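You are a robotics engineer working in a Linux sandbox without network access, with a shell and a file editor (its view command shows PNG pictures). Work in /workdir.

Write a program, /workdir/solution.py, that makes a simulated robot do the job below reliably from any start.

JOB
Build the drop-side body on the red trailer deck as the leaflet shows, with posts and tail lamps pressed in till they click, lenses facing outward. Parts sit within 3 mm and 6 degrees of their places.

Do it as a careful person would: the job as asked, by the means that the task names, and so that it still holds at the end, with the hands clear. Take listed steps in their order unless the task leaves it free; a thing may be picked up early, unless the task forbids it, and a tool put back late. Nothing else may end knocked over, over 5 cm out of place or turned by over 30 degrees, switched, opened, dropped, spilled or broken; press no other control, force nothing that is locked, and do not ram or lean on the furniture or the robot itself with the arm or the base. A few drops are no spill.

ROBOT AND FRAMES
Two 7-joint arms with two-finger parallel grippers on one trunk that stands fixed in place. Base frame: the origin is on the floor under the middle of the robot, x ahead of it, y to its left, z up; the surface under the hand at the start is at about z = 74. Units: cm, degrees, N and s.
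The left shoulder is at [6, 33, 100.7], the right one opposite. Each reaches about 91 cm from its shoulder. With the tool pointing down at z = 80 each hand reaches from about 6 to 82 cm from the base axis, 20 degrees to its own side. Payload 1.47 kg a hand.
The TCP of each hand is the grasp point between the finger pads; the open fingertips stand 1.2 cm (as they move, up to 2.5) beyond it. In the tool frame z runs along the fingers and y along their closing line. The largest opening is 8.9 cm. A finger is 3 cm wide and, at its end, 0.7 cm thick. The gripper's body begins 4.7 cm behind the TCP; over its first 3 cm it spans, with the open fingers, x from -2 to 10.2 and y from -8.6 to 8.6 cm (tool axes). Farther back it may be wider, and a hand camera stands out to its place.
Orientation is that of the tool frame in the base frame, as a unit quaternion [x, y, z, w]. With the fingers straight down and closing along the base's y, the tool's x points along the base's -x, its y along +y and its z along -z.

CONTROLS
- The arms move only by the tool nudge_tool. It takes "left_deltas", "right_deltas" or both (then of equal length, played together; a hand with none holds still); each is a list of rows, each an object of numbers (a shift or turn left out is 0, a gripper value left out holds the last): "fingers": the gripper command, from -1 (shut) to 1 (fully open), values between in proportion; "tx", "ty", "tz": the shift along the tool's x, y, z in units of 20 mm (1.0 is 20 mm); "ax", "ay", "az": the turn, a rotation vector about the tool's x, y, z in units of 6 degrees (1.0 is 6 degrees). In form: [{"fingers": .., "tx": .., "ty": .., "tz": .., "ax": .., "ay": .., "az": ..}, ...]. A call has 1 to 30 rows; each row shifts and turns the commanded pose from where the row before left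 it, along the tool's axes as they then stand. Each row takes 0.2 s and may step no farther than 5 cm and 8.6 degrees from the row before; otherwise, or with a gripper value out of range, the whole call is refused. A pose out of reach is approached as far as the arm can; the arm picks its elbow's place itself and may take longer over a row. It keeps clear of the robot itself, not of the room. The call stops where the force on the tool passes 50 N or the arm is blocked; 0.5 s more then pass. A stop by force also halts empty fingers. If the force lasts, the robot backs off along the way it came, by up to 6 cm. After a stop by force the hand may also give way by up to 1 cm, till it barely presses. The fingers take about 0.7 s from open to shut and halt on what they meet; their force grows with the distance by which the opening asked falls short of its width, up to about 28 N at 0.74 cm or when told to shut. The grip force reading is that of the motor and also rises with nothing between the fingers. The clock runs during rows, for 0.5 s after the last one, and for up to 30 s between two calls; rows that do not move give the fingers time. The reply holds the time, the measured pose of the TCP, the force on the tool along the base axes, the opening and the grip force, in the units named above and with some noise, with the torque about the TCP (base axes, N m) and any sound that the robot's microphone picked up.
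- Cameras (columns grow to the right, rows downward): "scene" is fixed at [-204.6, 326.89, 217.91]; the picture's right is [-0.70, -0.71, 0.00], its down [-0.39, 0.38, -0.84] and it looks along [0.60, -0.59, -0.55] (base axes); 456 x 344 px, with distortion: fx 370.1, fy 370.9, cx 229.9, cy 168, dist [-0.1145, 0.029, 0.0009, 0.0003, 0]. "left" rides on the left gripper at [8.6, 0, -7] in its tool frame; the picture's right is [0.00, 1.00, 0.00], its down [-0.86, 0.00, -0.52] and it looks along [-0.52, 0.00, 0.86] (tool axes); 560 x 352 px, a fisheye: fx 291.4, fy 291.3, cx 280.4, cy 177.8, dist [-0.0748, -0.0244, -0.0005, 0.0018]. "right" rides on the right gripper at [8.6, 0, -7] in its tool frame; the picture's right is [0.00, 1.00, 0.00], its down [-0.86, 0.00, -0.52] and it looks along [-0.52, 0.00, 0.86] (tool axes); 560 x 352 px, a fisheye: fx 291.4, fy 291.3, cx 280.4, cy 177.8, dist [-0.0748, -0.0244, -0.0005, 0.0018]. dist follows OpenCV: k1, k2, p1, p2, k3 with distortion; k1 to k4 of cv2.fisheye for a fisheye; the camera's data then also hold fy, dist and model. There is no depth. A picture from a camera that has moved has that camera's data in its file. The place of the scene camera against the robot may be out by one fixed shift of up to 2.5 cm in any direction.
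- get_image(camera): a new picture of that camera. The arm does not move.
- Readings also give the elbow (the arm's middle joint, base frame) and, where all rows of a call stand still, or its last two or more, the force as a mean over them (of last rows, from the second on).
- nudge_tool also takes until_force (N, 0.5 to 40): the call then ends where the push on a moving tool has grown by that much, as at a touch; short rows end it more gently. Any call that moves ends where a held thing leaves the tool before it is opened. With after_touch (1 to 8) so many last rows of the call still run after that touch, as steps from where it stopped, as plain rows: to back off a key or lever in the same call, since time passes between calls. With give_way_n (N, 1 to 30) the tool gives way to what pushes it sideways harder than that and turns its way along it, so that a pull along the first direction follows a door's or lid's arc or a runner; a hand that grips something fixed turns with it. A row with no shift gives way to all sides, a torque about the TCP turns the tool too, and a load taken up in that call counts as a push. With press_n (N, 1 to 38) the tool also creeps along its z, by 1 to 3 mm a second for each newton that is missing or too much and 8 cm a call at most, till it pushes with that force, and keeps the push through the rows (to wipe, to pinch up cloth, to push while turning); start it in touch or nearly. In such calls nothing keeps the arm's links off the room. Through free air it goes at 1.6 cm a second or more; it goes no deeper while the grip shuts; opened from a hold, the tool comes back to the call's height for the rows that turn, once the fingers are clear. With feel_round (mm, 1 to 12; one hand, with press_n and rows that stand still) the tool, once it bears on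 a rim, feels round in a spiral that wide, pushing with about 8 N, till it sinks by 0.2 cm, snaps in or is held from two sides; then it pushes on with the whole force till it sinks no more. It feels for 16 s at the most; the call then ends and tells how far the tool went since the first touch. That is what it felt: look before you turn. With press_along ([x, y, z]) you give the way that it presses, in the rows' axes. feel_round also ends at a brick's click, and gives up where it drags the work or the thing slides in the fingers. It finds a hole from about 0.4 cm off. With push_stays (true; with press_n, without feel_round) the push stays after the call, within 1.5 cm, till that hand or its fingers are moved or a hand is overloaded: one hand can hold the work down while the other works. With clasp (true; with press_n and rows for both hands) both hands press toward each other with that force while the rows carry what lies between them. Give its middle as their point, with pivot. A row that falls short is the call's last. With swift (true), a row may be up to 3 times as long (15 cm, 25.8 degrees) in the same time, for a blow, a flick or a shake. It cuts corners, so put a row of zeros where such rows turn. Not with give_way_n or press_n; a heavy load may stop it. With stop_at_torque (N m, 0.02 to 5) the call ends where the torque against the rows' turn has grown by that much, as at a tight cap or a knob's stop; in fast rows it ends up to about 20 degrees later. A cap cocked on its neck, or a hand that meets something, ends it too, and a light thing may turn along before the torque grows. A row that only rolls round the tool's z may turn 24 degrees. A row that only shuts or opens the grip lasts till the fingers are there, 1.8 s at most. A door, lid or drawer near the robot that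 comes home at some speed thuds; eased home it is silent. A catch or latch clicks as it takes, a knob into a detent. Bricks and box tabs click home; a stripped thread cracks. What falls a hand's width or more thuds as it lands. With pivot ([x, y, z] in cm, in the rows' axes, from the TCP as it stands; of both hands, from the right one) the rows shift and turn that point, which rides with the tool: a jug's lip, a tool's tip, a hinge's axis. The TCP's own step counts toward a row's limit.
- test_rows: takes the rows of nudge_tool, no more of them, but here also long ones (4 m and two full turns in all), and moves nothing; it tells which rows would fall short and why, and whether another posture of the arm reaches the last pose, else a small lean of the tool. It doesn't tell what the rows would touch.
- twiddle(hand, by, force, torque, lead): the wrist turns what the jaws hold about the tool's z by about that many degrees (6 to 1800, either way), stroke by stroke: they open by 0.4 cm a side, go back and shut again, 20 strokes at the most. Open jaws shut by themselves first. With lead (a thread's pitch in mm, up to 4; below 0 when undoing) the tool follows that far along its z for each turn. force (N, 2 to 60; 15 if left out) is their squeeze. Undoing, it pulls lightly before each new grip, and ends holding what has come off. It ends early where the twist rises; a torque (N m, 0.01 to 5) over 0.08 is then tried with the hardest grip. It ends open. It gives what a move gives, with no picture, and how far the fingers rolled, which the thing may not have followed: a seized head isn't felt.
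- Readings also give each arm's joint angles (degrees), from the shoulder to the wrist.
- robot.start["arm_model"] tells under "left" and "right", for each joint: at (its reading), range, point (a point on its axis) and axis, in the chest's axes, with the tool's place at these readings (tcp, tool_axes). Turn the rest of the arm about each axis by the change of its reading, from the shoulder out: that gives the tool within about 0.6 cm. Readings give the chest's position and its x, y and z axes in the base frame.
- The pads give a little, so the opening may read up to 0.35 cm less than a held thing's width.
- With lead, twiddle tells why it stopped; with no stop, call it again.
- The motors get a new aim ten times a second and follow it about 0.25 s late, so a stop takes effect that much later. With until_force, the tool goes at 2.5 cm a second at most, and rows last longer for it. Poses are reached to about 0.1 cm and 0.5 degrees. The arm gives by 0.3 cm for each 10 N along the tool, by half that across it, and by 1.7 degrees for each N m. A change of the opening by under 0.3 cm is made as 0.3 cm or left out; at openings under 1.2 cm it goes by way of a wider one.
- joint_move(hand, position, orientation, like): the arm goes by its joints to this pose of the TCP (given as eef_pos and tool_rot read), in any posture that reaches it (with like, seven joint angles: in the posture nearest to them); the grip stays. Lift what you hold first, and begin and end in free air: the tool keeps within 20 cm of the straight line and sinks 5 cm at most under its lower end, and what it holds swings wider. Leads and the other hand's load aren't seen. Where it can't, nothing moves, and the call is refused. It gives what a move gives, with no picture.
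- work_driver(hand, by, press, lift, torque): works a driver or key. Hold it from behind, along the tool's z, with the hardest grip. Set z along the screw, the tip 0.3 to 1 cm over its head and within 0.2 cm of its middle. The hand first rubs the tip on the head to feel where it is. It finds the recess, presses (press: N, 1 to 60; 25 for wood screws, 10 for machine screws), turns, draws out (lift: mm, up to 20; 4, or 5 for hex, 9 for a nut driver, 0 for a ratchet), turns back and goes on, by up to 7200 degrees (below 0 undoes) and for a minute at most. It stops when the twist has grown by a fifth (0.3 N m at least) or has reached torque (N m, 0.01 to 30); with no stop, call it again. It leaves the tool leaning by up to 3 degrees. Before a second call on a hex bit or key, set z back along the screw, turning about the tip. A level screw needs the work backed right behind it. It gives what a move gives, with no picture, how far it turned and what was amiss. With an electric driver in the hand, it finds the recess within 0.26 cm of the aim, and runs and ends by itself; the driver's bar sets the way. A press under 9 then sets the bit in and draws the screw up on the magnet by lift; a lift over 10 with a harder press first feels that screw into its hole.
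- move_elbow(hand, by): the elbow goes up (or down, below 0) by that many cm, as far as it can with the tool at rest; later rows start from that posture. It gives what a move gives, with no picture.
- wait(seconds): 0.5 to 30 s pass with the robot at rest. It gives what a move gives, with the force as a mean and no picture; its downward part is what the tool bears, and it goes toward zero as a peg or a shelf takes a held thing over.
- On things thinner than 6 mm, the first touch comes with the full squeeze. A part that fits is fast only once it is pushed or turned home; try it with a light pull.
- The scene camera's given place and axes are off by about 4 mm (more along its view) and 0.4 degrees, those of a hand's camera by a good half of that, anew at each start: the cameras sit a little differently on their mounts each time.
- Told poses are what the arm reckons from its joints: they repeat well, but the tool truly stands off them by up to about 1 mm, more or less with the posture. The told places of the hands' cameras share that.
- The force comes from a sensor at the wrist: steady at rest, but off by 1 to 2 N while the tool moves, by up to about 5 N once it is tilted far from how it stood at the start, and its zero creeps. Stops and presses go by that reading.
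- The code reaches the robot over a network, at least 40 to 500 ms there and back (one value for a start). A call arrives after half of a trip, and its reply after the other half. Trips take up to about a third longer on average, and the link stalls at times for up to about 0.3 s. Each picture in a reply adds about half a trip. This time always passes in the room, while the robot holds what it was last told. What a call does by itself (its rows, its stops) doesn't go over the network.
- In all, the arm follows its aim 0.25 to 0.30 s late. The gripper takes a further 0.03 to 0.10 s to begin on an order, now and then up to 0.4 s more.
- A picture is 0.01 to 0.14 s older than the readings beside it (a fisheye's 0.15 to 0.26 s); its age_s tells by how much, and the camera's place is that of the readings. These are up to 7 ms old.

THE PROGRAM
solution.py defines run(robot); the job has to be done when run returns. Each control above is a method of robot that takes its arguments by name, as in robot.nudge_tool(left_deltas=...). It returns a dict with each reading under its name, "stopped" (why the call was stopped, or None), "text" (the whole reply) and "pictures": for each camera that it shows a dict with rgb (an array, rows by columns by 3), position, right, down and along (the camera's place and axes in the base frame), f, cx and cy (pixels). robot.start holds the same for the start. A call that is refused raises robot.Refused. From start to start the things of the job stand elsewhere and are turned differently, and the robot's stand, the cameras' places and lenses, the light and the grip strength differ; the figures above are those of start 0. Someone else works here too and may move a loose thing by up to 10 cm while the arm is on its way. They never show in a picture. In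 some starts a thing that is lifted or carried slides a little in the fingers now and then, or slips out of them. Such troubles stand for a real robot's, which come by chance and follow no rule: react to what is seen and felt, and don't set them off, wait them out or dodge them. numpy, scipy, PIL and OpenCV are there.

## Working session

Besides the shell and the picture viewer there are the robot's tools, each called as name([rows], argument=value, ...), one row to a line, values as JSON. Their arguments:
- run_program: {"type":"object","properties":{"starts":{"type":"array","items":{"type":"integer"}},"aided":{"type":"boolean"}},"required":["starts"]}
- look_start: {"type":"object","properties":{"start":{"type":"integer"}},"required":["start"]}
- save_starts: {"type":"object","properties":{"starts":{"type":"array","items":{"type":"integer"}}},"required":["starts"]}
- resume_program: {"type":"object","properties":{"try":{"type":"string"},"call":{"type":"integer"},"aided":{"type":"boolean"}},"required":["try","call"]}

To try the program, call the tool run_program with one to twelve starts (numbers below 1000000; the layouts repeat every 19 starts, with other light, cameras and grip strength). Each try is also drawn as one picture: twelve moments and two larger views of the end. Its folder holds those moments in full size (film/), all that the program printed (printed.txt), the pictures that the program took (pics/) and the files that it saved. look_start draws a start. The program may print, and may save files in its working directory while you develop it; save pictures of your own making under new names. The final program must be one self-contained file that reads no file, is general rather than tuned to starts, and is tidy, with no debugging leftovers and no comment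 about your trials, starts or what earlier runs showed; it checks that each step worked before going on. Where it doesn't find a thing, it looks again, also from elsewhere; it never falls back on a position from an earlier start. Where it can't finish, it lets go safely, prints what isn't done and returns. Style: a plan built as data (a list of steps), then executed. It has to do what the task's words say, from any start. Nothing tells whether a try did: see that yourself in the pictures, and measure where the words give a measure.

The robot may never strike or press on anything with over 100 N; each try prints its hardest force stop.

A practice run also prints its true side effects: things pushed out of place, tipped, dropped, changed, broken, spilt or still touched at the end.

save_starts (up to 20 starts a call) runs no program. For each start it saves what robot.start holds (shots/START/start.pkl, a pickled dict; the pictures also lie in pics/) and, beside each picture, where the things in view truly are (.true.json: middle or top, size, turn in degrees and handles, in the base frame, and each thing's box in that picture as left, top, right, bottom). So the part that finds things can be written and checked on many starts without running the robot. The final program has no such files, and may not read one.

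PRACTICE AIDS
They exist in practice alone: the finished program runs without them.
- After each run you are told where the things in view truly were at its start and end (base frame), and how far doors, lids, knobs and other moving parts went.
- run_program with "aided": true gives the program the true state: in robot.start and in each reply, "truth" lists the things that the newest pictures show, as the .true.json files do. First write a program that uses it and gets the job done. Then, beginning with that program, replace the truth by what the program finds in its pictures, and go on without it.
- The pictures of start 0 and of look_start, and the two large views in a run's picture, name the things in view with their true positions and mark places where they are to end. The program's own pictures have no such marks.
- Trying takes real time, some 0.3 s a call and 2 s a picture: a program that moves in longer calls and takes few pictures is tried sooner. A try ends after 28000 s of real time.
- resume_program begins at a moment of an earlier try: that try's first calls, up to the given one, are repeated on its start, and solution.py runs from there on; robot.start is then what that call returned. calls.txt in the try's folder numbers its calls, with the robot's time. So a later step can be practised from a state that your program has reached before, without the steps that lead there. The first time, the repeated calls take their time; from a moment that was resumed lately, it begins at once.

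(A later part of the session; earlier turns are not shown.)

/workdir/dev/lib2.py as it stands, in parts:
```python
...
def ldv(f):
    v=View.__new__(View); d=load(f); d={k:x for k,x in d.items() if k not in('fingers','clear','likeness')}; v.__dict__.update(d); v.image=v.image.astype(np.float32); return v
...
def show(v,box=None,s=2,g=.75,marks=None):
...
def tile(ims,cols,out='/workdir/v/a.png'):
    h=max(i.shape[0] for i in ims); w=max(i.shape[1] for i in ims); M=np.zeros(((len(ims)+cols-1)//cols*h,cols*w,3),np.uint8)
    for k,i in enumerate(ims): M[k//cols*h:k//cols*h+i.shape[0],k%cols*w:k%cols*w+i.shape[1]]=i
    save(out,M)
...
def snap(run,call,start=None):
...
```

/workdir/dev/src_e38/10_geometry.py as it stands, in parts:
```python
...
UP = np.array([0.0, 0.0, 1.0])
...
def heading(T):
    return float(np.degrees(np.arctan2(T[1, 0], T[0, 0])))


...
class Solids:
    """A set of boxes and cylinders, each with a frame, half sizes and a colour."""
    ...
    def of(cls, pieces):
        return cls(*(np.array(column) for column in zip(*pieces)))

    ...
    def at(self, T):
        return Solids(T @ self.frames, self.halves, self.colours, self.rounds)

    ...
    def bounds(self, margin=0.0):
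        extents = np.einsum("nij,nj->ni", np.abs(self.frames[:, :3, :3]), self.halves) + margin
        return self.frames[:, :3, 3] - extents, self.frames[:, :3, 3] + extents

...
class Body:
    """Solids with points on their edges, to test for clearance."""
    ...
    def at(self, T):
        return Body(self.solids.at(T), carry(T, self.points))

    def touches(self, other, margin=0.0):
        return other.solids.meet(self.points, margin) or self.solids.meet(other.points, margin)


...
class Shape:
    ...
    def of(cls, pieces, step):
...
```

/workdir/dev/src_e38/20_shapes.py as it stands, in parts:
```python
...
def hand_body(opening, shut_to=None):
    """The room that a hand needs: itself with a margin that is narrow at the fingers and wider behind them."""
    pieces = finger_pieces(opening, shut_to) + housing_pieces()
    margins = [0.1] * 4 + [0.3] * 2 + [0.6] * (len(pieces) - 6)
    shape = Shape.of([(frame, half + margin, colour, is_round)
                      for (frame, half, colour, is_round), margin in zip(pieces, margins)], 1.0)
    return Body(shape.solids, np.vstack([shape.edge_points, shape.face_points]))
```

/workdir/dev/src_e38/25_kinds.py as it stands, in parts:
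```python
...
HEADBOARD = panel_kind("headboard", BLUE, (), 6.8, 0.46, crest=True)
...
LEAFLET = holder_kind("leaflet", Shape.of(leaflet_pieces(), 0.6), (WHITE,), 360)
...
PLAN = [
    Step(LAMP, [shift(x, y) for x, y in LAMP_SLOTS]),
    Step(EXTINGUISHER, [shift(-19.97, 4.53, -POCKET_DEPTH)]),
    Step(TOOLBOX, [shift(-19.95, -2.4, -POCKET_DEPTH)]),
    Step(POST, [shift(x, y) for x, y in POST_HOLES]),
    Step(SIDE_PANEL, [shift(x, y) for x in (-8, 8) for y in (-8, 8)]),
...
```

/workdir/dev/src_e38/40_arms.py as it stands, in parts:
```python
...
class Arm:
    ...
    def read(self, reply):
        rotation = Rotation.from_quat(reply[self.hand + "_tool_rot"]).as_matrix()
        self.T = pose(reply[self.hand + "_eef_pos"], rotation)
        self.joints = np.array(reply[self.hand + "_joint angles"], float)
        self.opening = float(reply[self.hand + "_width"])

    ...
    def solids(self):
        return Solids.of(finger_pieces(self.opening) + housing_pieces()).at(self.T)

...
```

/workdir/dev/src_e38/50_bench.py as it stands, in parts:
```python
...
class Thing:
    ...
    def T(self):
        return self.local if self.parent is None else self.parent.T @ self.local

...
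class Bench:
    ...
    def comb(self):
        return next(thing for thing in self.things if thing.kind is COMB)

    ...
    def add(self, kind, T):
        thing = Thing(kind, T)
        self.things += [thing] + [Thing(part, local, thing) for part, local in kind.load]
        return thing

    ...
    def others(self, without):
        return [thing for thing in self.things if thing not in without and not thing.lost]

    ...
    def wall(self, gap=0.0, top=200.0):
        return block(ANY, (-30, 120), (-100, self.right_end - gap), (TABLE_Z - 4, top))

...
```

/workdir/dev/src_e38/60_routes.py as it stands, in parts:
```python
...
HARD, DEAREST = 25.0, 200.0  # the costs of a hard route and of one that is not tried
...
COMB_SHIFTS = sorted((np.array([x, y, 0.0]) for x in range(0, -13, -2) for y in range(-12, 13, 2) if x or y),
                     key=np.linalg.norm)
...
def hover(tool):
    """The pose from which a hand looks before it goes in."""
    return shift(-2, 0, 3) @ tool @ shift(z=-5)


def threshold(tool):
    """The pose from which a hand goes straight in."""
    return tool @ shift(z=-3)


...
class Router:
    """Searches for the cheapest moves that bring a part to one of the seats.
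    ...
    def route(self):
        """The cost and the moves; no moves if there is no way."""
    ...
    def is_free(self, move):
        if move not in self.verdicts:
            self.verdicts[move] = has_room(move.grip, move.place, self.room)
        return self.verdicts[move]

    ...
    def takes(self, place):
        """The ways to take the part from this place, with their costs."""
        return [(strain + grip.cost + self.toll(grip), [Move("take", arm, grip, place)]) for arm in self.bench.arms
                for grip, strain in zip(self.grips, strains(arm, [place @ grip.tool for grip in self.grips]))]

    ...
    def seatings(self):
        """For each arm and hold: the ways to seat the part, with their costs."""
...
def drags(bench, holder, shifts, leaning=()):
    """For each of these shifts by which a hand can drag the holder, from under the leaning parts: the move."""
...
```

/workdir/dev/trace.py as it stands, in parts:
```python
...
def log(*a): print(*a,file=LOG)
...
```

```bash
cd /workdir/dev; cat > y82.py <<'E'
from lib2 import *
B=snap('048_start127',327); b=B.bench
for t in b.things: print(t.kind.name,t.centre,'%.0f'%heading(t.T),type(t.parent).__name__,t.seat is not None)
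S=Solids.of(b.clutter)
lo,hi=S.bounds()
for l,h in zip(lo,hi):
    if l[0]<95 and l[1]>0 and l[1]<55: print(l,h)
part=[t for t in b.things if t.kind is HEADBOARD][0]; step=PLAN[6]
R=Router(b,part,step.seats)
tk=sorted(R.takes(part.T),key=lambda o:o[0])
print('takes',[(round(c),m[0].arm.hand[0],R.is_free(m[0])) for c,m in tk if c<DEAREST])
for k,v in R.seatings.items(): print(k[0].hand,k[1],[(round(c),R.is_free(m)) for c,m in v])
print(R.route())
E
OMP_NUM_THREADS=1 python y82.py | cut -c1-1500
```

```text
deck [56.73 -0.99 76.15] -79 NoneType False
panel comb [69.42 32.87 74.81] -90 NoneType False
side panel [47.47  4.88 80.76] -79 Thing True
side panel [63.19  7.85 80.76] -79 Thing True
side panel [ 50.45 -10.84  80.73] -79 Thing True
side panel [66.17 -7.87 80.73] -79 Thing True
tailgate [ 59.8  -17.21  80.71] 11 Thing True
headboard [77.67 32.86 77.9 ] -90 Thing False
post block [ 70.03 -35.51  75.05] 73 NoneType False
post [ 51.94 -18.7   80.86] -79 Thing True
post [45.98 12.74 80.92] -79 Thing True
post [ 67.66 -15.73  80.87] -79 Thing True
post [48.96 -2.98 80.89] -79 Thing True
post [61.7  15.71 80.92] -79 Thing True
post [64.68 -0.01 80.89] -79 Thing True
bow rack [ 52.26 -37.45  74.5 ] 121 NoneType False
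roof bow [ 55.69 -35.39  79.  ] 121 Thing False
roof bow [ 52.26 -37.45  79.  ] 121 Thing False
roof bow [ 48.83 -39.51  79.  ] 121 Thing False
pole rest [75.77  4.28 75.95] 88 NoneType False
ridge pole [75.77  4.28 77.4 ] 88 Thing False
leaflet [90.98 -6.52 87.07] 1 NoneType False
toolbox [50.75 17.66 79.19] -79 Thing True
tail lamp [ 65.93 -20.02  78.71] -79 Thing True
tail lamp [ 55.12 -22.07  78.71] -79 Thing True
fire extinguisher [57.56 18.97 79.78] -79 Thing True
lamp block [54.18 28.16 74.76] -0 NoneType False
[53.25 54.15 74.  ] [56.25 55.65 79.8 ]
[56.25 54.15 74.  ] [60.75 55.65 81.8 ]
[68.25 54.15 74.  ] [75.75 55.65 77.8 ]
takes [(6, 'l', False), (6, 'l', False), (6, 'l', False), (6, 'l', False), (7, 'l', False), (7, 'l', False), (7, 'l', False), (7, 'l', False), (7, 'l', False), (7, 'l', False), (7, 'l', False), (7, 'l', False), (10, 'l', False), (10, 'l', False), (10, 'l', False), (10, 'l', False), (12, 'l', False), (12, 'l', False), (12, 'l', False), (12, 'l', False)]
left 1 [(63, False)]
left 3 [(48, False)]
left 6 [(33, False)]
left 7 [(34, False)]
left 10 [(17, False)]
left 11 [(21, False)]
left 14 [(2, True), (0, True)]
left 16 [(5, True), (3, True)]
left 17 [(4, True), (7, True)]
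left 20 [(18, True), (9, True)]
left 21 [(15, True), (14, True)]
left 24 [(24, True)]
left 25 [(20, True)]
left 28 [(30, True)]
left 29 [(26, True)]
left 32 [(3, True), (0, True)]
left 33 [(0, True), (1, True)]
left 34 [(5, True), (3, True)]
left 35 [(3, True), (7, True)]
left 36 [(8, True), (4, True)]
left 37 [(3, True), (6, True)]
left 38 [(18, True), (9, True)]
left 39 [(15, True), (13, True)]
left 40 [(14, True), (15, True)]
left 41 [(9, True), (18, True)]
left 42 [(25, False), (21, False)]
left 43 [(21, True), (23, True)]
left 44 [(19, True)]
left 45 [(23, True)]
left 47 [(26, False)]
left 48 [(27, True)]
left 49 [(32, True)]
left 50 [(3, True), (0, True)]
left 51 [(0, True), (0, True)]
left 52 [(4, True), (3, True)]
left 53 [(3, True), (6, True)]
left 54 [(8, True), (4, True)]
left 55 [(3, True), (6, True)]
left 56 [(18, True), (9, True)]
left 57 [(15, True), (13, True)]
left 58 [(16, True), (14, True)]
left 59 [(13, True), (17, True)]
left 61 [(22, True), (22, True)]
left 62 [(18, True)]
left 63 [(23, True)]
left 65 [(26, True)]
left 66 [(28, True)]
left 67 [(33, True)]
left 96 [(56, False)]
left 97 [(56, False)]
left 98 [(56, False)]
left 99 [(56, False)]
left 100 [(56, False), (56, False)]
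left 101 [(56, False), (56, False)]
left 102 [(56, False)]
left 103 [(56, False)]
left 104 [(56, False)]
left 105 [(56, False)]
left 106 [(56, False), (64, False)]
left 107 [(56, False), (64, False)]
left 108 [(56, False)]
left 109 [(56, False)]
left 110 [(56, False)]
left 111 [(56, False)]
left 112 [(56, False), (56, False)]
left 113 [(56, False), (56, False)]
left 114 [(56, False)]
left 115 [(56, False)]
left 116 [(56, False)]
left 117 [(56, False)]
left 118 [(56, False), (59, False)]
left 119 [(56, False), (59, False)]
left 120 [(56, False)]
left 121 [(56, False)]
left 122 [(56, False)]
left 123 [(56, False)]
left 124 [(56, False), (56, False)]
left 125 [(56, False), (56, False)]
right 0 [(68, False)]
right 1 [(62, False)]
right 2 [(46, False)]
right 3 [(45, False)]
right 6 [(25, False)]
right 7 [(30, False)]
right 10 [(18, False)]
right 11 [(22, False)]
right 14 [(2, True), (1, True)]
right 16 [(3, True)]
right 17 [(2, True)]
right 20 [(13, True)]
right 21 [(10, True)]
right 24 [(23, True)]
right 25 [(19, True)]
right 28 [(30, True)]
right 29 [(25, True)]
right 32 [(15, True), (0, True)]
right 33 [(13, True), (0, True)]
right 34 [(3, True)]
right 35 [(2, True)]
right 36 [(2, True)]
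right 37 [(3, True)]
right 38 [(12, True)]
right 39 [(9, True)]
right 40 [(10, True)]
right 41 [(13, True)]
right 42 [(24, False)]
right 43 [(20, True)]
right 44 [(19, True)]
right 45 [(23, True)]
right 47 [(26, False)]
right 48 [(25, True)]
right 49 [(30, True)]
right 50 [(0, True)]
right 51 [(0, True)]
right 52 [(3, True), (16, True)]
right 53 [(2, True), (15, True)]
right 54 [(2, True)]
right 55 [(3, True)]
right 56 [(11, True)]
right 57 [(8, True)]
right 58 [(10, True)]
right 59 [(13, True)]
right 61 [(20, True)]
right 62 [(18, True)]
right 63 [(22, True)]
right 65 [(27, True)]
right 66 [(25, True)]
right 67 [(30, True)]
right 96 [(56, False)]
right 97 [(56, False)]
right 98 [(56, False)]
right 99 [(56, False)]
right 100 [(56, False)]
right 101 [(56, False)]
right 102 [(56, False)]
right 103 [(56, False)]
right 104 [(69, False)]
right 105 [(70, False)]
right 106 [(56, False)]
right 107 [(56, False)]
right 108 [(56, False)]
right 109 [(56, False)]
right 110 [(56, False)]
right 111 [(56, False)]
right 112 [(56, False)]
right 113 [(56, False)]
right 114 [(56, False)]
right 115 [(56, False)]
right 116 [(59, False)]
right 117 [(59, False)]
right 118 [(56, False)]
right 119 [(56, False)]
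right 120 [(56, False)]
right 121 [(56, False)]
right 122 [(56, False)]
right 123 [(56, False)]
right 124 [(56, False)]
right 125 [(56, False)]
(inf, [])
```

```bash
cd /workdir/dev; cat y18.py; OMP_NUM_THREADS=1 python y18.py 048_start127 1.2 2 55 57 2 3; sed -n 1,45p ../runs/048_start127/log.txt | cut -c1-130
```

```text
from lib2 import *
KINDS={k.name:k for k in (DECK,COMB,POST_BLOCK,BOW_RACK,POLE_REST,LEAFLET,TOOLBOX,LAMP,EXTINGUISHER,LAMP_BLOCK,POST,BOW,POLE,SIDE_PANEL,TAILGATE,HEADBOARD)}
# y18.py run zoom cols id:kind ...
run=glob.glob('/workdir/runs/'+sys.argv[1]+'*')[0]; ims=[]
for a in sys.argv[4:]:
    i,*ks=a.split(':'); v=ldv(f'{run}/v_{int(i):03d}.pkl'); marks=[]
    for k in ks:
        T=min([(T,n) for n,T,p in v.things if k in n],key=lambda e:np.linalg.norm(carry(e[0],KINDS[e[1]].shape.centre)-v.tool[:3,3])+(50 if e[1]!=k and any(n==k for n,_,_ in v.things) else 0))
        o=Solids.join([TABLE,v.fingers]+[KINDS[n].shape.solids.at(t) for n,t,p in v.things if t is not T[0]]); marks+=edge_marks(v,KINDS[T[1]].shape,T[0],o)
    ims.append(show(v,(40,0,520,352),float(sys.argv[2]),marks=marks))
tile(ims,int(sys.argv[3]))
   #1 t3 r swing [26.95 -40.03 108.01] e [-0.05 -0.03 0.01] 0.2 F [-0. -0.  0.] w8.88  
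   #2 t7 l swing [67.65 36.04 107.74] e [-0.02 0.01 0.04] 0.3 F [ 0. -0.  0.] w8.88  
   #3 look l 001
   #4 t9 l swing [54.28 8.02 107.54] e [-0.09 -0.01 -0.01] 0.2 F [-0.  0.  0.] w8.88  
   #5 look l 002
   #6 t12 l swing [26.92 40.01 107.99] e [-0.08 0.01 -0.01] 0.2 F [ 0. -0.  0.] w8.88  
   #7 t14 r swing [67.73 -36.05 107.81] e [0.03 0.03 0.01] 0.1 F [-0. -0.  0.] w8.88  
   #8 look r 003
   #9 t16 r swing [54.35 -8.06 107.57] e [-0.04 0.02 -0.08] 0.4 F [ 0. -0.  0.] w8.88  
   #10 look r 004
  search 0.47 0.40 0.30 [57.  -0.9 76.3]
   #11 t22 r swing [53.97 -3.39 97.25] e [-0.02 0.03 0.00] 0.2 F [-0. -0. -0.] w8.88  
   #12 look r 005
   #13 t26 r swing [58.03 -2.84 97.50] e [0.02 -0.01 -0.03] 0.1 F [-0.  0.  0.] w8.88  
   #14 look r 006
   #15 t31 r swing [56.10 -0.06 97.55] e [-0.01 -0.03 0.02] 0.2 F [ 0.  0. -0.] w8.88  
   #16 look r 007
   #17 t33 r swing [55.43 -4.29 97.35] e [-0.01 -0.02 0.03] 0.2 F [-0.  0.  0.] w8.88  
   #18 look r 008
   #19 t38 r swing [27.00 -39.99 107.98] e [0.00 0.01 -0.02] 0.2 F [ 0. -0.  0.] w8.88  
   #20 t40 l swing [54.05 0.58 97.14] e [0.02 -0.07 -0.01] 0.3 F [-0.  0.  0.] w8.88  
   #21 look l 009
   #22 t44 l swing [56.05 -2.87 97.39] e [-0.02 -0.04 -0.04] 0.2 F [0. 0. 0.] w8.88  
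   #23 look l 010
   #24 t49 l swing [58.07 -0.09 97.41] e [0.02 -0.06 -0.02] 0.2 F [0. 0. 0.] w8.88  
   #25 look l 011
   #26 t51 l swing [53.87 -1.24 97.23] e [0.03 0.01 -0.00] 0.1 F [ 0. -0.  1.] w8.88  
   #27 look l 012
  search 0.61 0.15 0.14 [69.5 32.8 77.8]
  search 0.49 0.30 0.27 [ 70.  -35.4  78.1]
  search 0.69 0.35 0.22 [ 52.2 -37.5  78.4]
  search 0.49 0.47 0.44 [75.8  4.3 75.9]
  search 0.74 0.22 0.19 [54.  42.9 75.5]
  search 0.35 0.30 0.27 [77.3 44.8 74.6]
  search 0.30 0.27 0.09 [46.8 39.9 74.6]
  search 0.25 [85.8 24.9 76.1]
   #28 t74 l swing [76.24 25.92 88.89] e [-0.02 0.01 0.06] 0.2 F [0. 0. 0.] w8.88  
   #29 look l 013
   #30 t77 l swing [74.08 27.39 89.02] e [-0.06 -0.00 0.02] 0.1 F [0. 0. 0.] w8.88  
   #31 look l 014
  search 0.37 [85.7 25.  76.1]
  search 0.84 0.22 0.07 [54.2 28.2 74.7]
== resume at 31
TAKE tail lamp left lean 0 at [46.55 40.13 74.50] real 139
   #32 t82 l fing5.0 [74.08 27.37 89.00] e [-0.06 -0.02 0.00] 0.3 F [ 0. -0.  0.] w5.00  
```

```bash
cd /workdir/dev; cat > y82.py <<'E'
from lib2 import *
B=snap('048_start127',327); b=B.bench
part=[t for t in b.things if t.kind is HEADBOARD][0]; step=PLAN[6]
R=Router(b,part,step.seats)
tk=sorted(R.takes(part.T),key=lambda o:o[0])
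def what(grip,place,part):
    tool=place@grip.tool; hand=hand_body(grip.opening); out=set()
    for n,body in zip('gth',(grip.body.at(place),hand.at(threshold(tool)),hand.at(hover(tool)))):
        for t in b.others([part]):
            if body.touches(t.kind.shape.body.at(t.T)): out.add(n+':'+t.kind.name)
        fixed=Solids.of(b.clutter+[b.wall()])
        if body.touches(Body(fixed,fixed.frames[:,:3,3]+fixed.halves*UP)): out.add(n+':clutter')
    return sorted(out)
for c,m in tk[:20]: m=m[0]; t=m.place@m.grip.tool; print(round(c),t[:3,3],t[:3,2],t[:3,0],what(m.grip,m.place,part))
L=[t for t in b.things if t.kind is LEAFLET][0]; print(L.T); print(L.kind.shape.solids.at(L.T).bounds())
print([ (d.place[:3,3]-b.comb.T[:3,3]) for d in drags(b,b.comb,COMB_SHIFTS)])
print(b.comb.T, b.comb.kind.shape.solids.at(b.comb.T).bounds()[0].min(0),b.comb.kind.shape.solids.at(b.comb.T).bounds()[1].max(0))
E
OMP_NUM_THREADS=1 python y82.py | cut -c1-400; grep -n "def leaflet_pieces" -A16 ../src/20_shapes.py; grep -n "def find_leaflet" -A40 ../src/3*.py | cut -d- -f3- | head -60
```

```text
6 [75.58 29.37 77.9 ] [ 0.94  0.34 -0.  ] [-0.34  0.94  0.  ] ['g:deck', 'g:fire extinguisher', 'g:lamp block', 'g:panel comb', 'g:toolbox', 'h:deck', 'h:fire extinguisher', 'h:lamp block', 'h:panel comb', 'h:post', 'h:toolbox', 't:deck', 't:fire extinguisher', 't:lamp block', 't:panel comb', 't:post', 't:toolbox']
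6 [75.58 29.37 77.9 ] [ 0.94  0.34 -0.  ] [ 0.34 -0.94 -0.  ] ['g:deck', 'g:fire extinguisher', 'g:lamp block', 'g:panel comb', 'g:toolbox', 'h:deck', 'h:fire extinguisher', 'h:lamp block', 'h:panel comb', 'h:post', 'h:side panel', 'h:toolbox', 't:deck', 't:fire extinguisher', 't:lamp block', 't:panel comb', 't:post', 't:toolbox']
6 [75.59 36.36 77.9 ] [ 0.94 -0.34 -0.  ] [-0.34 -0.94  0.  ] ['g:panel comb', 'h:panel comb', 't:panel comb']
6 [75.59 36.36 77.9 ] [ 0.94 -0.34 -0.  ] [ 0.34  0.94 -0.  ] ['g:panel comb', 'h:panel comb', 't:panel comb']
7 [75.59 31.17 77.9 ] [ 0.94  0.34 -0.  ] [-0.34  0.94  0.  ] ['g:deck', 'g:fire extinguisher', 'g:lamp block', 'g:panel comb', 'g:toolbox', 'h:deck', 'h:lamp block', 'h:panel comb', 'h:toolbox', 't:deck', 't:fire extinguisher', 't:lamp block', 't:panel comb', 't:toolbox']
7 [75.59 31.17 77.9 ] [ 0.94  0.34 -0.  ] [ 0.34 -0.94 -0.  ] ['g:deck', 'g:fire extinguisher', 'g:lamp block', 'g:panel comb', 'g:toolbox', 'h:deck', 'h:lamp block', 'h:panel comb', 'h:post', 'h:toolbox', 't:deck', 't:fire extinguisher', 't:lamp block', 't:panel comb', 't:toolbox']
7 [75.59 34.56 77.9 ] [ 0.94 -0.34 -0.  ] [-0.34 -0.94  0.  ] ['g:panel comb', 'h:panel comb', 't:panel comb']
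7 [75.59 34.56 77.9 ] [ 0.94 -0.34 -0.  ] [ 0.34  0.94 -0.  ] ['g:panel comb', 'h:panel comb', 't:panel comb']
7 [75.59 33.17 77.9 ] [ 0.94  0.34 -0.  ] [-0.34  0.94  0.  ] ['g:deck', 'g:lamp block', 'g:panel comb', 'g:toolbox', 'h:deck', 'h:lamp block', 'h:panel comb', 'h:toolbox', 't:deck', 't:lamp block', 't:panel comb', 't:toolbox']
7 [75.59 33.17 77.9 ] [ 0.94  0.34 -0.  ] [ 0.34 -0.94 -0.  ] ['g:deck', 'g:lamp block', 'g:panel comb', 'g:toolbox', 'h:deck', 'h:lamp block', 'h:panel comb', 'h:toolbox', 't:deck', 't:lamp block', 't:panel comb', 't:toolbox']
7 [75.59 32.56 77.9 ] [ 0.94 -0.34 -0.  ] [-0.34 -0.94  0.  ] ['g:panel comb', 'h:panel comb', 't:panel comb']
7 [75.59 32.56 77.9 ] [ 0.94 -0.34 -0.  ] [ 0.34  0.94 -0.  ] ['g:panel comb', 'h:panel comb', 't:panel comb']
10 [75.59 35.17 77.9 ] [ 0.94  0.34 -0.  ] [-0.34  0.94  0.  ] ['g:lamp block', 'g:panel comb', 'h:lamp block', 'h:panel comb', 't:deck', 't:lamp block', 't:panel comb']
10 [75.59 35.17 77.9 ] [ 0.94  0.34 -0.  ] [ 0.34 -0.94 -0.  ] ['g:lamp block', 'g:panel comb', 'h:lamp block', 'h:panel comb', 't:deck', 't:lamp block', 't:panel comb']
10 [75.59 30.56 77.9 ] [ 0.94 -0.34 -0.  ] [-0.34 -0.94  0.  ] ['g:panel comb', 'h:panel comb', 't:panel comb']
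10 [75.59 30.56 77.9 ] [ 0.94 -0.34 -0.  ] [ 0.34  0.94 -0.  ] ['g:panel comb', 'h:panel comb', 't:panel comb']
12 [75.59 36.97 77.9 ] [ 0.94  0.34 -0.  ] [-0.34  0.94  0.  ] ['g:lamp block', 'g:panel comb', 'h:lamp block', 'h:panel comb', 't:lamp block', 't:panel comb']
12 [75.59 36.97 77.9 ] [ 0.94  0.34 -0.  ] [ 0.34 -0.94 -0.  ] ['g:lamp block', 'g:panel comb', 'h:lamp block', 'h:panel comb', 't:lamp block', 't:panel comb']
12 [75.58 28.76 77.9 ] [ 0.94 -0.34 -0.  ] [-0.34 -0.94  0.  ] ['g:lamp block', 'g:panel comb', 'h:lamp block', 'h:panel comb', 't:lamp block', 't:panel comb']
12 [75.58 28.76 77.9 ] [ 0.94 -0.34 -0.  ] [ 0.34  0.94 -0.  ] ['g:lamp block', 'g:panel comb', 'h:lamp block', 'h:panel comb', 't:lamp block', 't:panel comb']
[[ 1.   -0.02  0.01 80.3 ]
 [ 0.02  1.   -0.   -6.67]
 [-0.01  0.    1.   73.87]
 [ 0.    0.    0.    1.  ]]
(array([[ 79.96, -27.67,  74.29],
       [ 80.35, -28.16,  73.65]]), array([[ 95.58,  14.52, 100.44],
       [101.64,  15.17,  74.21]]))
[]
[[-0.    1.    0.   69.42]
 [-1.   -0.    0.   32.87]
 [ 0.   -0.    1.   73.71]
 [ 0.    0.    0.    1.  ]] [59.71 25.83 73.7 ] [79.13 39.91 75.92]
104:def leaflet_pieces():
105-    """The sheet and the foot of its stand."""
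106-    return [block(WHITE, (0, 0.3), 21.0, (0, 29.8), shift(z=0.6) @ turn(y=29)), block(ANY, (0.4, 21), 21.5, (0, 0.3))]
107-
108-
109-# ---------------------------------------------------------------- the gripper
110-
111-WIDE_OPEN = 8.9
112-HALF_FINGER = 1.5
113-DOWN = turn(y=180)
114-
115-
116-def fingertip(opening):
117-    """How far the fingertips stand beyond the TCP."""
118-    return float(np.interp(opening, (2.7, 4.3, 5.8, 7.4, WIDE_OPEN), (2.5, 2.35, 2.1, 1.7, 1.2)))
119-
120-
../src/35_search.py:275:def find_leaflet(views, known):
    """The leaflet leans on its stand at the back of the table and faces the robot."""
    shape = Shape.of(leaflet_pieces()[:1], 0.6)
    sights = [(view, Solids.join([known, view.fingers])) for view in best_views(views, np.array([86.0, 0.0, 80.0]), 4)]
    guesses = [shift(x, y, TABLE_Z) @ turn(z=yaw)
               for x in range(74, 99, 3) for y in range(-30, 31, 5) for yaw in (-16, -8, 0, 8, 16)]
    face = shape.face_points[shape.face_normals[:, 0] < -0.5][::7]
    strip = np.array([(x, y, 0) for x in (-1.5, -3.0) for y in np.linspace(-21, 21, 15)]
                     + [(x, y, 0) for x in (1.0, 4.0, 7.0) for y in (-25, -23, 23, 25)])

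    def share(points, colours):
        seen = [np.maximum(*(view.agreement(colour, pixels[inside]) for colour in colours))
                for view, _ in sights for pixels, inside in [view.pixels(points)]]
        return np.concatenate(seen).sum() / (sum(map(len, seen)) + 10)

    guesses.sort(key=lambda T: -share(carry(T, face), (WHITE, GREY)) * share(carry(T, strip), (WOOD, BROWN)) ** 2)
    best, guesses = Fit(guesses[0]), guesses[:6]
    for _ in range(3):
        for guess in guesses:
            start = shift(guess[0, 3], guess[1, 3], TABLE_Z) @ turn(z=heading(guess))
            fit = fit_shape(shape, start, (2, 3, 0.2, 0.3, 1.5, 5), sights, (20, 12, 6, 3), pose(shape.centre))
            best = max(best, fit, key=lambda fit: fit.support)
            if best.support > 0.85:
                return best
        guesses = [best.T @ shift(x, y) @ turn(z=yaw)
                   for y in (-4, 4, 0, -8, 8) for x, yaw in ((0, 0), (-3, 0), (2, -10), (2, 10))]
    return best


def table_end(views, known):
    """Where the table ends on the right; a wall stands there."""
    colour_map = ColourMap(views, known, np.array([(35.0, -76.0), (90.0, -46.0)]))
    bare = np.percentile(colour_map.layer(WOOD, TABLE_Z), 75, axis=1) < 0.55
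    return colour_map.grid[bare, 0, 1].max(initial=-76.0)


class Clutter:
    """Columns that enclose whatever else stands on the table: all that no view has seen past."""

    CELL, LEVELS = 1.5, TABLE_Z + np.arange(0.8, 34, 2.0)
```

View /workdir/v/a.png

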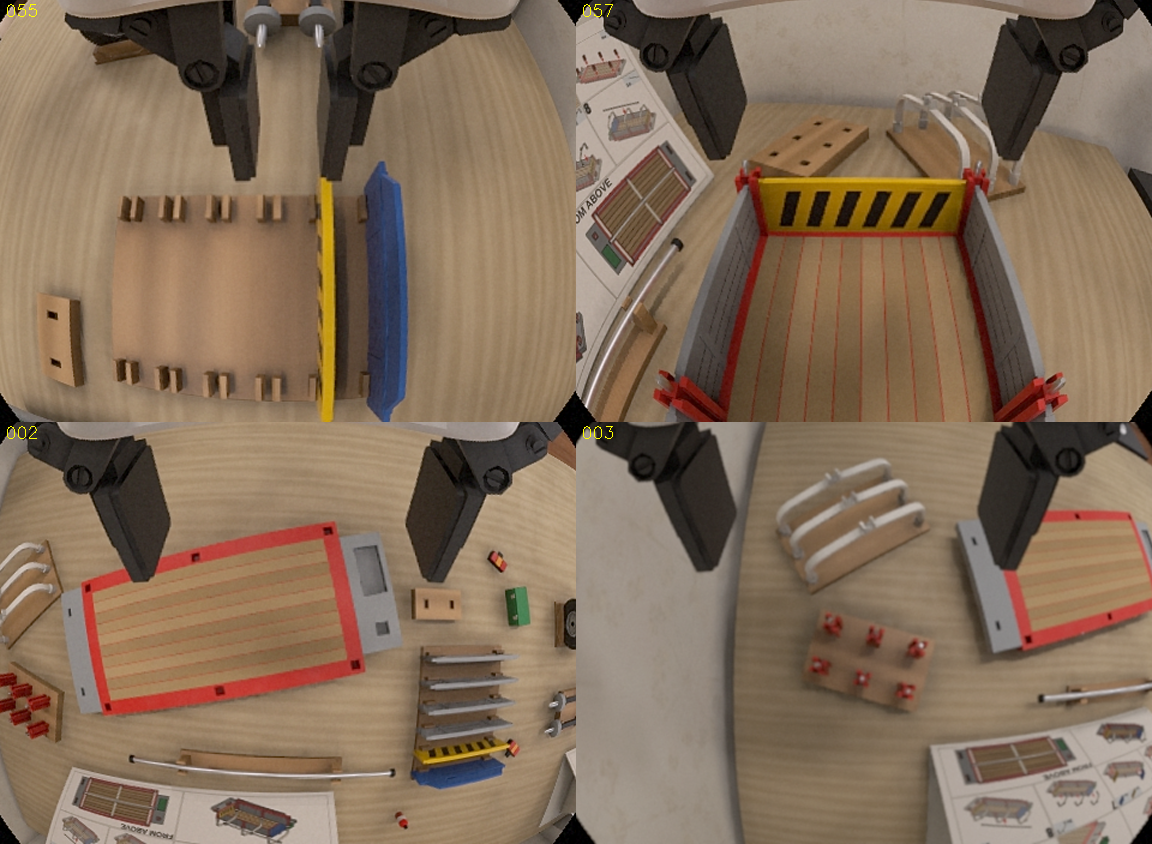

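```bash
cd /workdir; sed -n '834,903p;1086,1119p;1227,1308p' runs/048_start125/log.txt | cut -c1-190 | grep -v "inspect\|swing \["
```

```text
TAKE roof bow right lean 0 at [53.76 -36.12 74.96] real 1715
   #520 t1212 r slide u7 [51.28 -40.07 90.97] e [-0.01 0.02 -0.02] 0.3 F [-0.  0.  1.] w2.64  
   #521 look r 099
  fit bow rack [0.01 -0.01 -0.01 0.00 -0.01 -0.10] 0.91 152
  fit roof bow [-0.02 -0.01 -0.01 -0.24 0.13 0.05] 1.00 97
   #522 t1217 r slide u7 [53.32 -40.07 82.96] e [0.04 0.04 -0.02] 0.2 F [-1.  0.  1.] w2.64  
   #523 t1218 r fing0.0 [53.32 -40.07 82.98] e [0.04 0.04 -0.00] 0.2 F [-0.  0.  1.] w1.00  
   #524 t1220 r slide u9 [53.32 -40.06 86.01] e [0.04 0.05 0.03] 0.2 F [-0. -0.  1.] w1.00  
SEAT roof bow right lean 0 at [56.01 14.36 83.56] real 1731
   #525 t1222 r slide [53.26 -40.06 102.67] e [-0.02 0.05 -0.07] 0.2 F [-0.  0.  0.] w1.00  
   #527 t1229 r slide u7 [52.10 13.71 94.46] e [0.03 0.01 -0.00] 0.2 F [-1. -0.  1.] w1.00  
   #528 look r 100
  fit deck [-0.07 -0.00 0.09 -0.03 -0.00 0.09] 0.77 605
  fit load [0.07 0.00 0.10 -0.00 -2.99 0.05] 0.00 0
   #529 t1232 l fing8.9 [26.98 39.99 108.00] e [-0.02 -0.01 0.00] 0.4 F [ 0. -0. -1.] w8.88  
   #531 look l 101
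  fit deck [0.14 -0.22 0.14 -0.02 -0.01 -0.28] 0.69 482
  fit roof bow [-0.05 -0.02 0.12 0.08 -0.38 -0.23] 0.67 107
  SIDE [0.03 -0.05 -0.10] 0.5 
   #533 t1239 r slide [51.97 13.71 94.31] e [-0.00 0.03 0.05] 0.1 F [-0. -0.  1.] w1.00  
   #534 t1241 r slide u5 [51.91 13.75 93.32] e [-0.06 0.07 2.06] 0.1 F [-1.  0.  2.] w1.00 stopped in row 6 (right): UF 
   #535 t1250 r slide p8 [51.63 13.34 92.79] e [-0.34 -0.34 -0.53] 2.3 F [-1.  0.  2.] w1.00 stopped in row 4 (right): it sank and bears again, or is held from two sides; cp is now the measu
   #536 t1252 r slide u5 [51.63 13.36 92.79] e [0.00 0.02 1.53] 0.1 F [-1.  1.  2.] w1.00 stopped in row 3 (right): UF 
   #537 t1269 r slide p8 [51.26 12.63 92.11] e [-0.37 -0.71 -0.68] 2.5 F [8. 3. 8.] w1.08  
  inserted False [-0.71 -1.05 0.25]
   #538 t1271 r slide u9 [50.59 12.62 93.82] e [-0.67 -0.01 -0.94] 1.8 F [-0. -0.  1.] w1.04  
   #539 t1272 r slide u7 [51.97 13.59 94.82] e [-0.00 -0.09 0.06] 0.3 F [-0.  0.  1.] w1.04  
   #540 look r 102
  fit deck [-0.00 0.01 0.02 -0.01 -0.01 -0.08] 0.81 676
  fit load [0.00 0.00 -0.00 -0.00 -0.00 0.00] 0.00 0
   #542 look l 103
  fit deck [0.22 -0.23 0.16 -0.07 -0.06 -0.21] 0.67 492
  fit roof bow [0.01 -0.00 -0.16 -0.02 3.45 -0.04] 0.40 83
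  SIDE [0.18 -0.08 0.89] 8.2 
   #544 t1292 r slide [52.39 13.77 94.07] e [-0.02 0.00 0.05] 0.2 F [-0. -0.  1.] w1.04  
   #545 t1294 r slide u5 [52.36 13.79 92.73] e [-0.05 0.02 1.71] 0.3 F [-1.  1.  1.] w1.04 stopped in row 8 (right): UF 
   #546 t1305 r slide p8 [52.83 13.90 91.48] e [0.42 0.13 -1.25] 1.7 F [-0.  1.  2.] w1.04 stopped in row 4 (right): it sank and bears again, or is held from two sides; cp is now the measure
  inserted True [0.42 0.13 -0.14]
   #547 t1306 r fing2.6 [52.84 13.88 91.43] e [0.01 -0.02 -0.05] 0.1 F [-0. -0.  1.] w2.60  
   #548 t1308 r slide [51.30 13.88 99.45] e [0.05 0.01 -0.01] 0.2 F [-0.  0.  1.] w2.60  
   #549 look r 104
  fit deck [0.08 -0.02 0.04 -0.01 -0.00 -0.07] 0.69 581
  fit roof bow [0.00 -0.19 -0.01 0.22 -0.01 0.04] 0.26 135
  TROUBLE the roof bow is not in its place
== resume at 549
  FIND AGAIN roof bow
   #552 look l 105
   #554 look l 106
   #556 look l 107
  search 0.88 0.75 0.17 [55.6 18.6 74.7]
   #558 t1335 l slide u7 [60.28 17.31 92.52] e [-0.01 0.01 -0.02] 0.3 F [ 0. -1. -1.] w8.88  
   #559 look l 108
   #560 t1337 l slide [60.29 17.28 96.28] e [0.00 -0.02 0.02] 0.3 F [ 0. -1. -1.] w8.88  
   #562 t1341 l slide u7 [56.99 21.47 92.84] e [0.01 -0.04 -0.05] 0.1 F [ 0. -1. -1.] w8.88  
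   #563 look l 109
  search 0.78 0.68 0.17 [55.6 18.5 74.7]
  FOUND [55.60 18.54 74.65] up [0.00 1.00 0.00] NoneType truth None
INSPECT
TAKE roof bow right lean 20 at [51.91 13.44 74.65] real 2247
   #635 t1560 r fing2.2 [26.98 -39.98 107.97] e [-0.02 0.02 -0.03] 0.3 F [ 0. -0.  1.] w2.16  
   #637 t1570 r slide u7 [41.09 16.15 84.91] e [0.04 0.07 0.05] 0.2 F [ 0. -1.  1.] w2.16  
   #638 look r 129
  fit roof bow [-0.14 0.16 -0.00 0.00 -0.00 -0.13] 0.84 133
   #639 t1575 r slide u7 [43.32 14.57 77.14] e [0.02 -0.02 -0.02] 0.3 F [ 0. -1.  0.] w2.16  
   #640 t1576 r fing0.0 [43.30 14.62 77.26] e [0.00 0.03 0.10] 0.3 F [0. 0. 2.] w0.64  
   #641 t1578 r slide u9 [43.30 14.60 80.07] e [0.00 0.01 -0.09] 0.5 F [-1. -1. -2.] w0.72  
OFFER roof bow right lean 30 at [46.35 -1.66 86.76] real 2268
  TROUBLE the roof bow slipped out of the fingers
   #642 t1580 r DROP [43.34 14.57 87.50] e [0.00 0.00 0.00] 0.0 F [ 1. -1.  0.] w0.00 stopped in row 4 (right): the held thing left the tool; cp is now the measured one 
== resume at 642
  FIND AGAIN roof bow
   #643 t1581 r slide [43.34 14.55 97.68] e [0.00 -0.02 -0.12] 0.0 F [ 0. -1.  0.] w0.00  
   #646 look l 130
   #648 look l 131
   #650 look l 132
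  search 0.29 0.27 0.08 [50.5 16.6 74.6]
   #652 t1610 l slide u7 [55.10 14.99 92.48] e [0.01 -0.01 -0.05] 0.2 F [ 0. -0. -0.] w8.88  
   #653 look l 133
   #654 t1611 l slide [55.12 15.02 96.23] e [0.03 0.02 -0.01] 0.3 F [-0. -0. -1.] w8.88  
   #656 t1616 l slide u7 [52.08 19.41 92.89] e [-0.00 -0.03 0.01] 0.4 F [ 0. -1. -0.] w8.88  
   #657 look l 134
  search 0.83 0.11 0.06 [50.9 16.1 74.6]
  FOUND [50.90 16.11 74.65] up [0.00 1.00 0.00] NoneType truth None
INSPECT
TAKE roof bow right lean 0 at [48.98 12.37 74.65] real 2487
   #699 t1738 r fing2.2 [55.51 -3.36 104.22] e [0.03 -0.01 0.02] 0.4 F [-1.  0.  1.] w2.16  
   #701 t1746 r slide u7 [38.53 13.10 84.82] e [0.06 -0.02 0.02] 0.3 F [0. 0. 1.] w2.16  
   #702 look r 146
  fit roof bow [-0.15 0.07 -0.00 0.00 -0.00 -0.45] 0.73 123
   #703 t1750 r slide u7 [40.39 13.24 76.84] e [0.09 -0.00 0.04] 0.3 F [-0. -0.  1.] w2.16  
   #704 t1752 r fing0.0 [40.36 13.25 76.89] e [0.06 0.01 0.09] 0.3 F [-0. -0.  1.] w0.80  
   #705 t1754 r slide u9 [40.35 13.16 79.73] e [0.05 -0.08 -0.07] 0.3 F [ 0. -0.  0.] w0.80  
OFFER roof bow right lean 42 at [54.52 -2.66 99.34] real 2510
  TROUBLE the roof bow slipped out of the fingers
   #706 t1756 r DROP [40.36 13.14 92.11] e [0.00 0.00 0.00] 0.0 F [ 0. -0.  0.] w0.00 stopped in row 6 (right): the held thing left the tool; cp is now the measured one 
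== resume at 706
  FIND AGAIN roof bow
   #707 t1758 r slide [40.32 13.17 97.45] e [-0.04 0.03 0.11] 0.0 F [ 0. -0.  0.] w0.00  
   #710 look l 147
   #712 look l 148
   #714 look l 149
  search 0.25 0.13 0.11 [41.  14.  74.6]
   #716 t1784 l slide u7 [40.66 14.25 88.06] e [-0.01 -0.03 0.00] 0.2 F [-0.  0. -0.] w8.88  
   #717 look l 150
   #718 t1786 l slide [40.63 14.27 96.28] e [-0.04 -0.01 0.11] 0.3 F [-0.  0. -1.] w8.88  
   #720 t1793 l slide u7 [39.11 16.59 88.20] e [-0.03 -0.00 -0.03] 0.3 F [ 0. -0. -1.] w8.88  
   #721 look l 151
  search 0.20 0.12 0.10 [41.1 14.  74.7]
   #722 t1803 l slide [39.12 16.58 96.28] e [-0.02 -0.01 -0.01] 0.3 F [ 0. -0. -1.] w8.88  
   #724 t1810 l slide u7 [41.64 6.28 88.04] e [-0.00 -0.00 -0.02] 0.1 F [-0.  0. -0.] w8.88  
   #725 look l 152
   #726 t1812 l slide [41.57 6.32 96.16] e [-0.07 0.04 -0.01] 0.1 F [-0.  0. -0.] w8.88  
   #728 t1818 l slide u7 [40.46 8.79 88.21] e [-0.01 -0.01 -0.02] 0.3 F [-0. -1. -1.] w8.88  
   #729 look l 153
  search 0.15 0.08 0.07 [41.3 14.  74.6]
   #730 t1829 l slide [40.43 8.78 96.31] e [-0.04 -0.02 0.02] 0.4 F [ 0. -0. -0.] w8.88  
   #732 t1836 l slide u7 [40.61 17.51 88.10] e [-0.01 -0.02 0.04] 0.1 F [-0. -0. -0.] w8.88  
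   #733 look l 154
   #734 t1838 l slide [40.62 17.54 96.17] e [0.00 0.01 0.00] 0.1 F [-0. -0. -1.] w8.88  
   #736 t1844 l slide u7 [38.88 19.72 88.21] e [-0.04 -0.00 -0.02] 0.1 F [-0. -1. -1.] w8.88  
   #737 look l 155
  search 0.18 0.10 0.10 [41.2 14.  74.6]
   #738 t1855 l slide [38.96 19.66 96.37] e [0.04 -0.06 0.08] 0.2 F [-0. -1. -0.] w8.88  
   #740 look l 156
   #742 look l 157
   #744 t1864 r fing8.9 [27.01 -39.99 107.99] e [0.01 0.01 -0.01] 0.3 F [ 0. -0.  0.] w8.88  
   #746 look r 158
   #748 look r 159
  search 0.34 0.30 0.22 [94.9 18.6 79.1]
   #751 t1891 l slide u7 [76.74 21.61 92.50] e [0.00 -0.06 -0.01] 0.4 F [-0.  0. -1.] w8.88  
   #752 look l 160
   #753 t1892 l slide [74.75 21.69 96.14] e [0.01 0.00 -0.03] 0.2 F [-0. -0. -1.] w8.88  
   #755 t1897 l slide u7 [74.51 23.37 92.77] e [-0.01 0.02 0.09] 0.3 F [-0. -0. -1.] w8.88  
   #756 look l 161
  search 0.14 0.12 0.10 [106.2   4.   75.1]
   #757 t1902 l slide [74.56 23.33 96.37] e [0.04 -0.02 0.08] 0.4 F [-0. -1. -1.] w8.88  
   #760 t1912 r slide u7 [75.66 -16.59 87.52] e [0.06 0.00 0.00] 0.3 F [-0.  0.  1.] w8.88  
   #761 look r 162
   #762 t1914 r slide [73.60 -16.92 96.11] e [-0.03 0.01 -0.06] 0.3 F [ 0. -0.  0.] w8.88  
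   #764 look r 163
  search 0.59 0.21 0.21 [ 86.1 -15.1  75. ]
  FOUND [86.09 -15.08 75.04] up [-0.02 1.00 -0.02] NoneType truth None
INSPECT
```

```bash
cd /workdir/dev; OMP_NUM_THREADS=1 python y18.py 048_start125 1.0 3 "100:roof bow" "101:roof bow" "103:roof bow" "129:roof bow" "146:roof bow" 147 150 153 163; cp ../v/a.png ../v/b.png; OMP_NUM_THREADS=1 python - <<'E'
from lib2 import *
run='/workdir/runs/048_start128'
import re
L=open(run+'/log.txt').read().split('\n')
print([l.split()[-1] for l in L[133:190] if ' look ' in l])
fs=sorted(glob.glob(run+'/v_*.pkl'))
tile([show(ldv(f),(40,0,520,352),1.0) for f in (fs[3],fs[23],fs[24],fs[26],fs[-5],fs[-3])],3)
E
```

```text
['024', '025', '026', '027', '028', '029', '030', '031', '032', '033']
```

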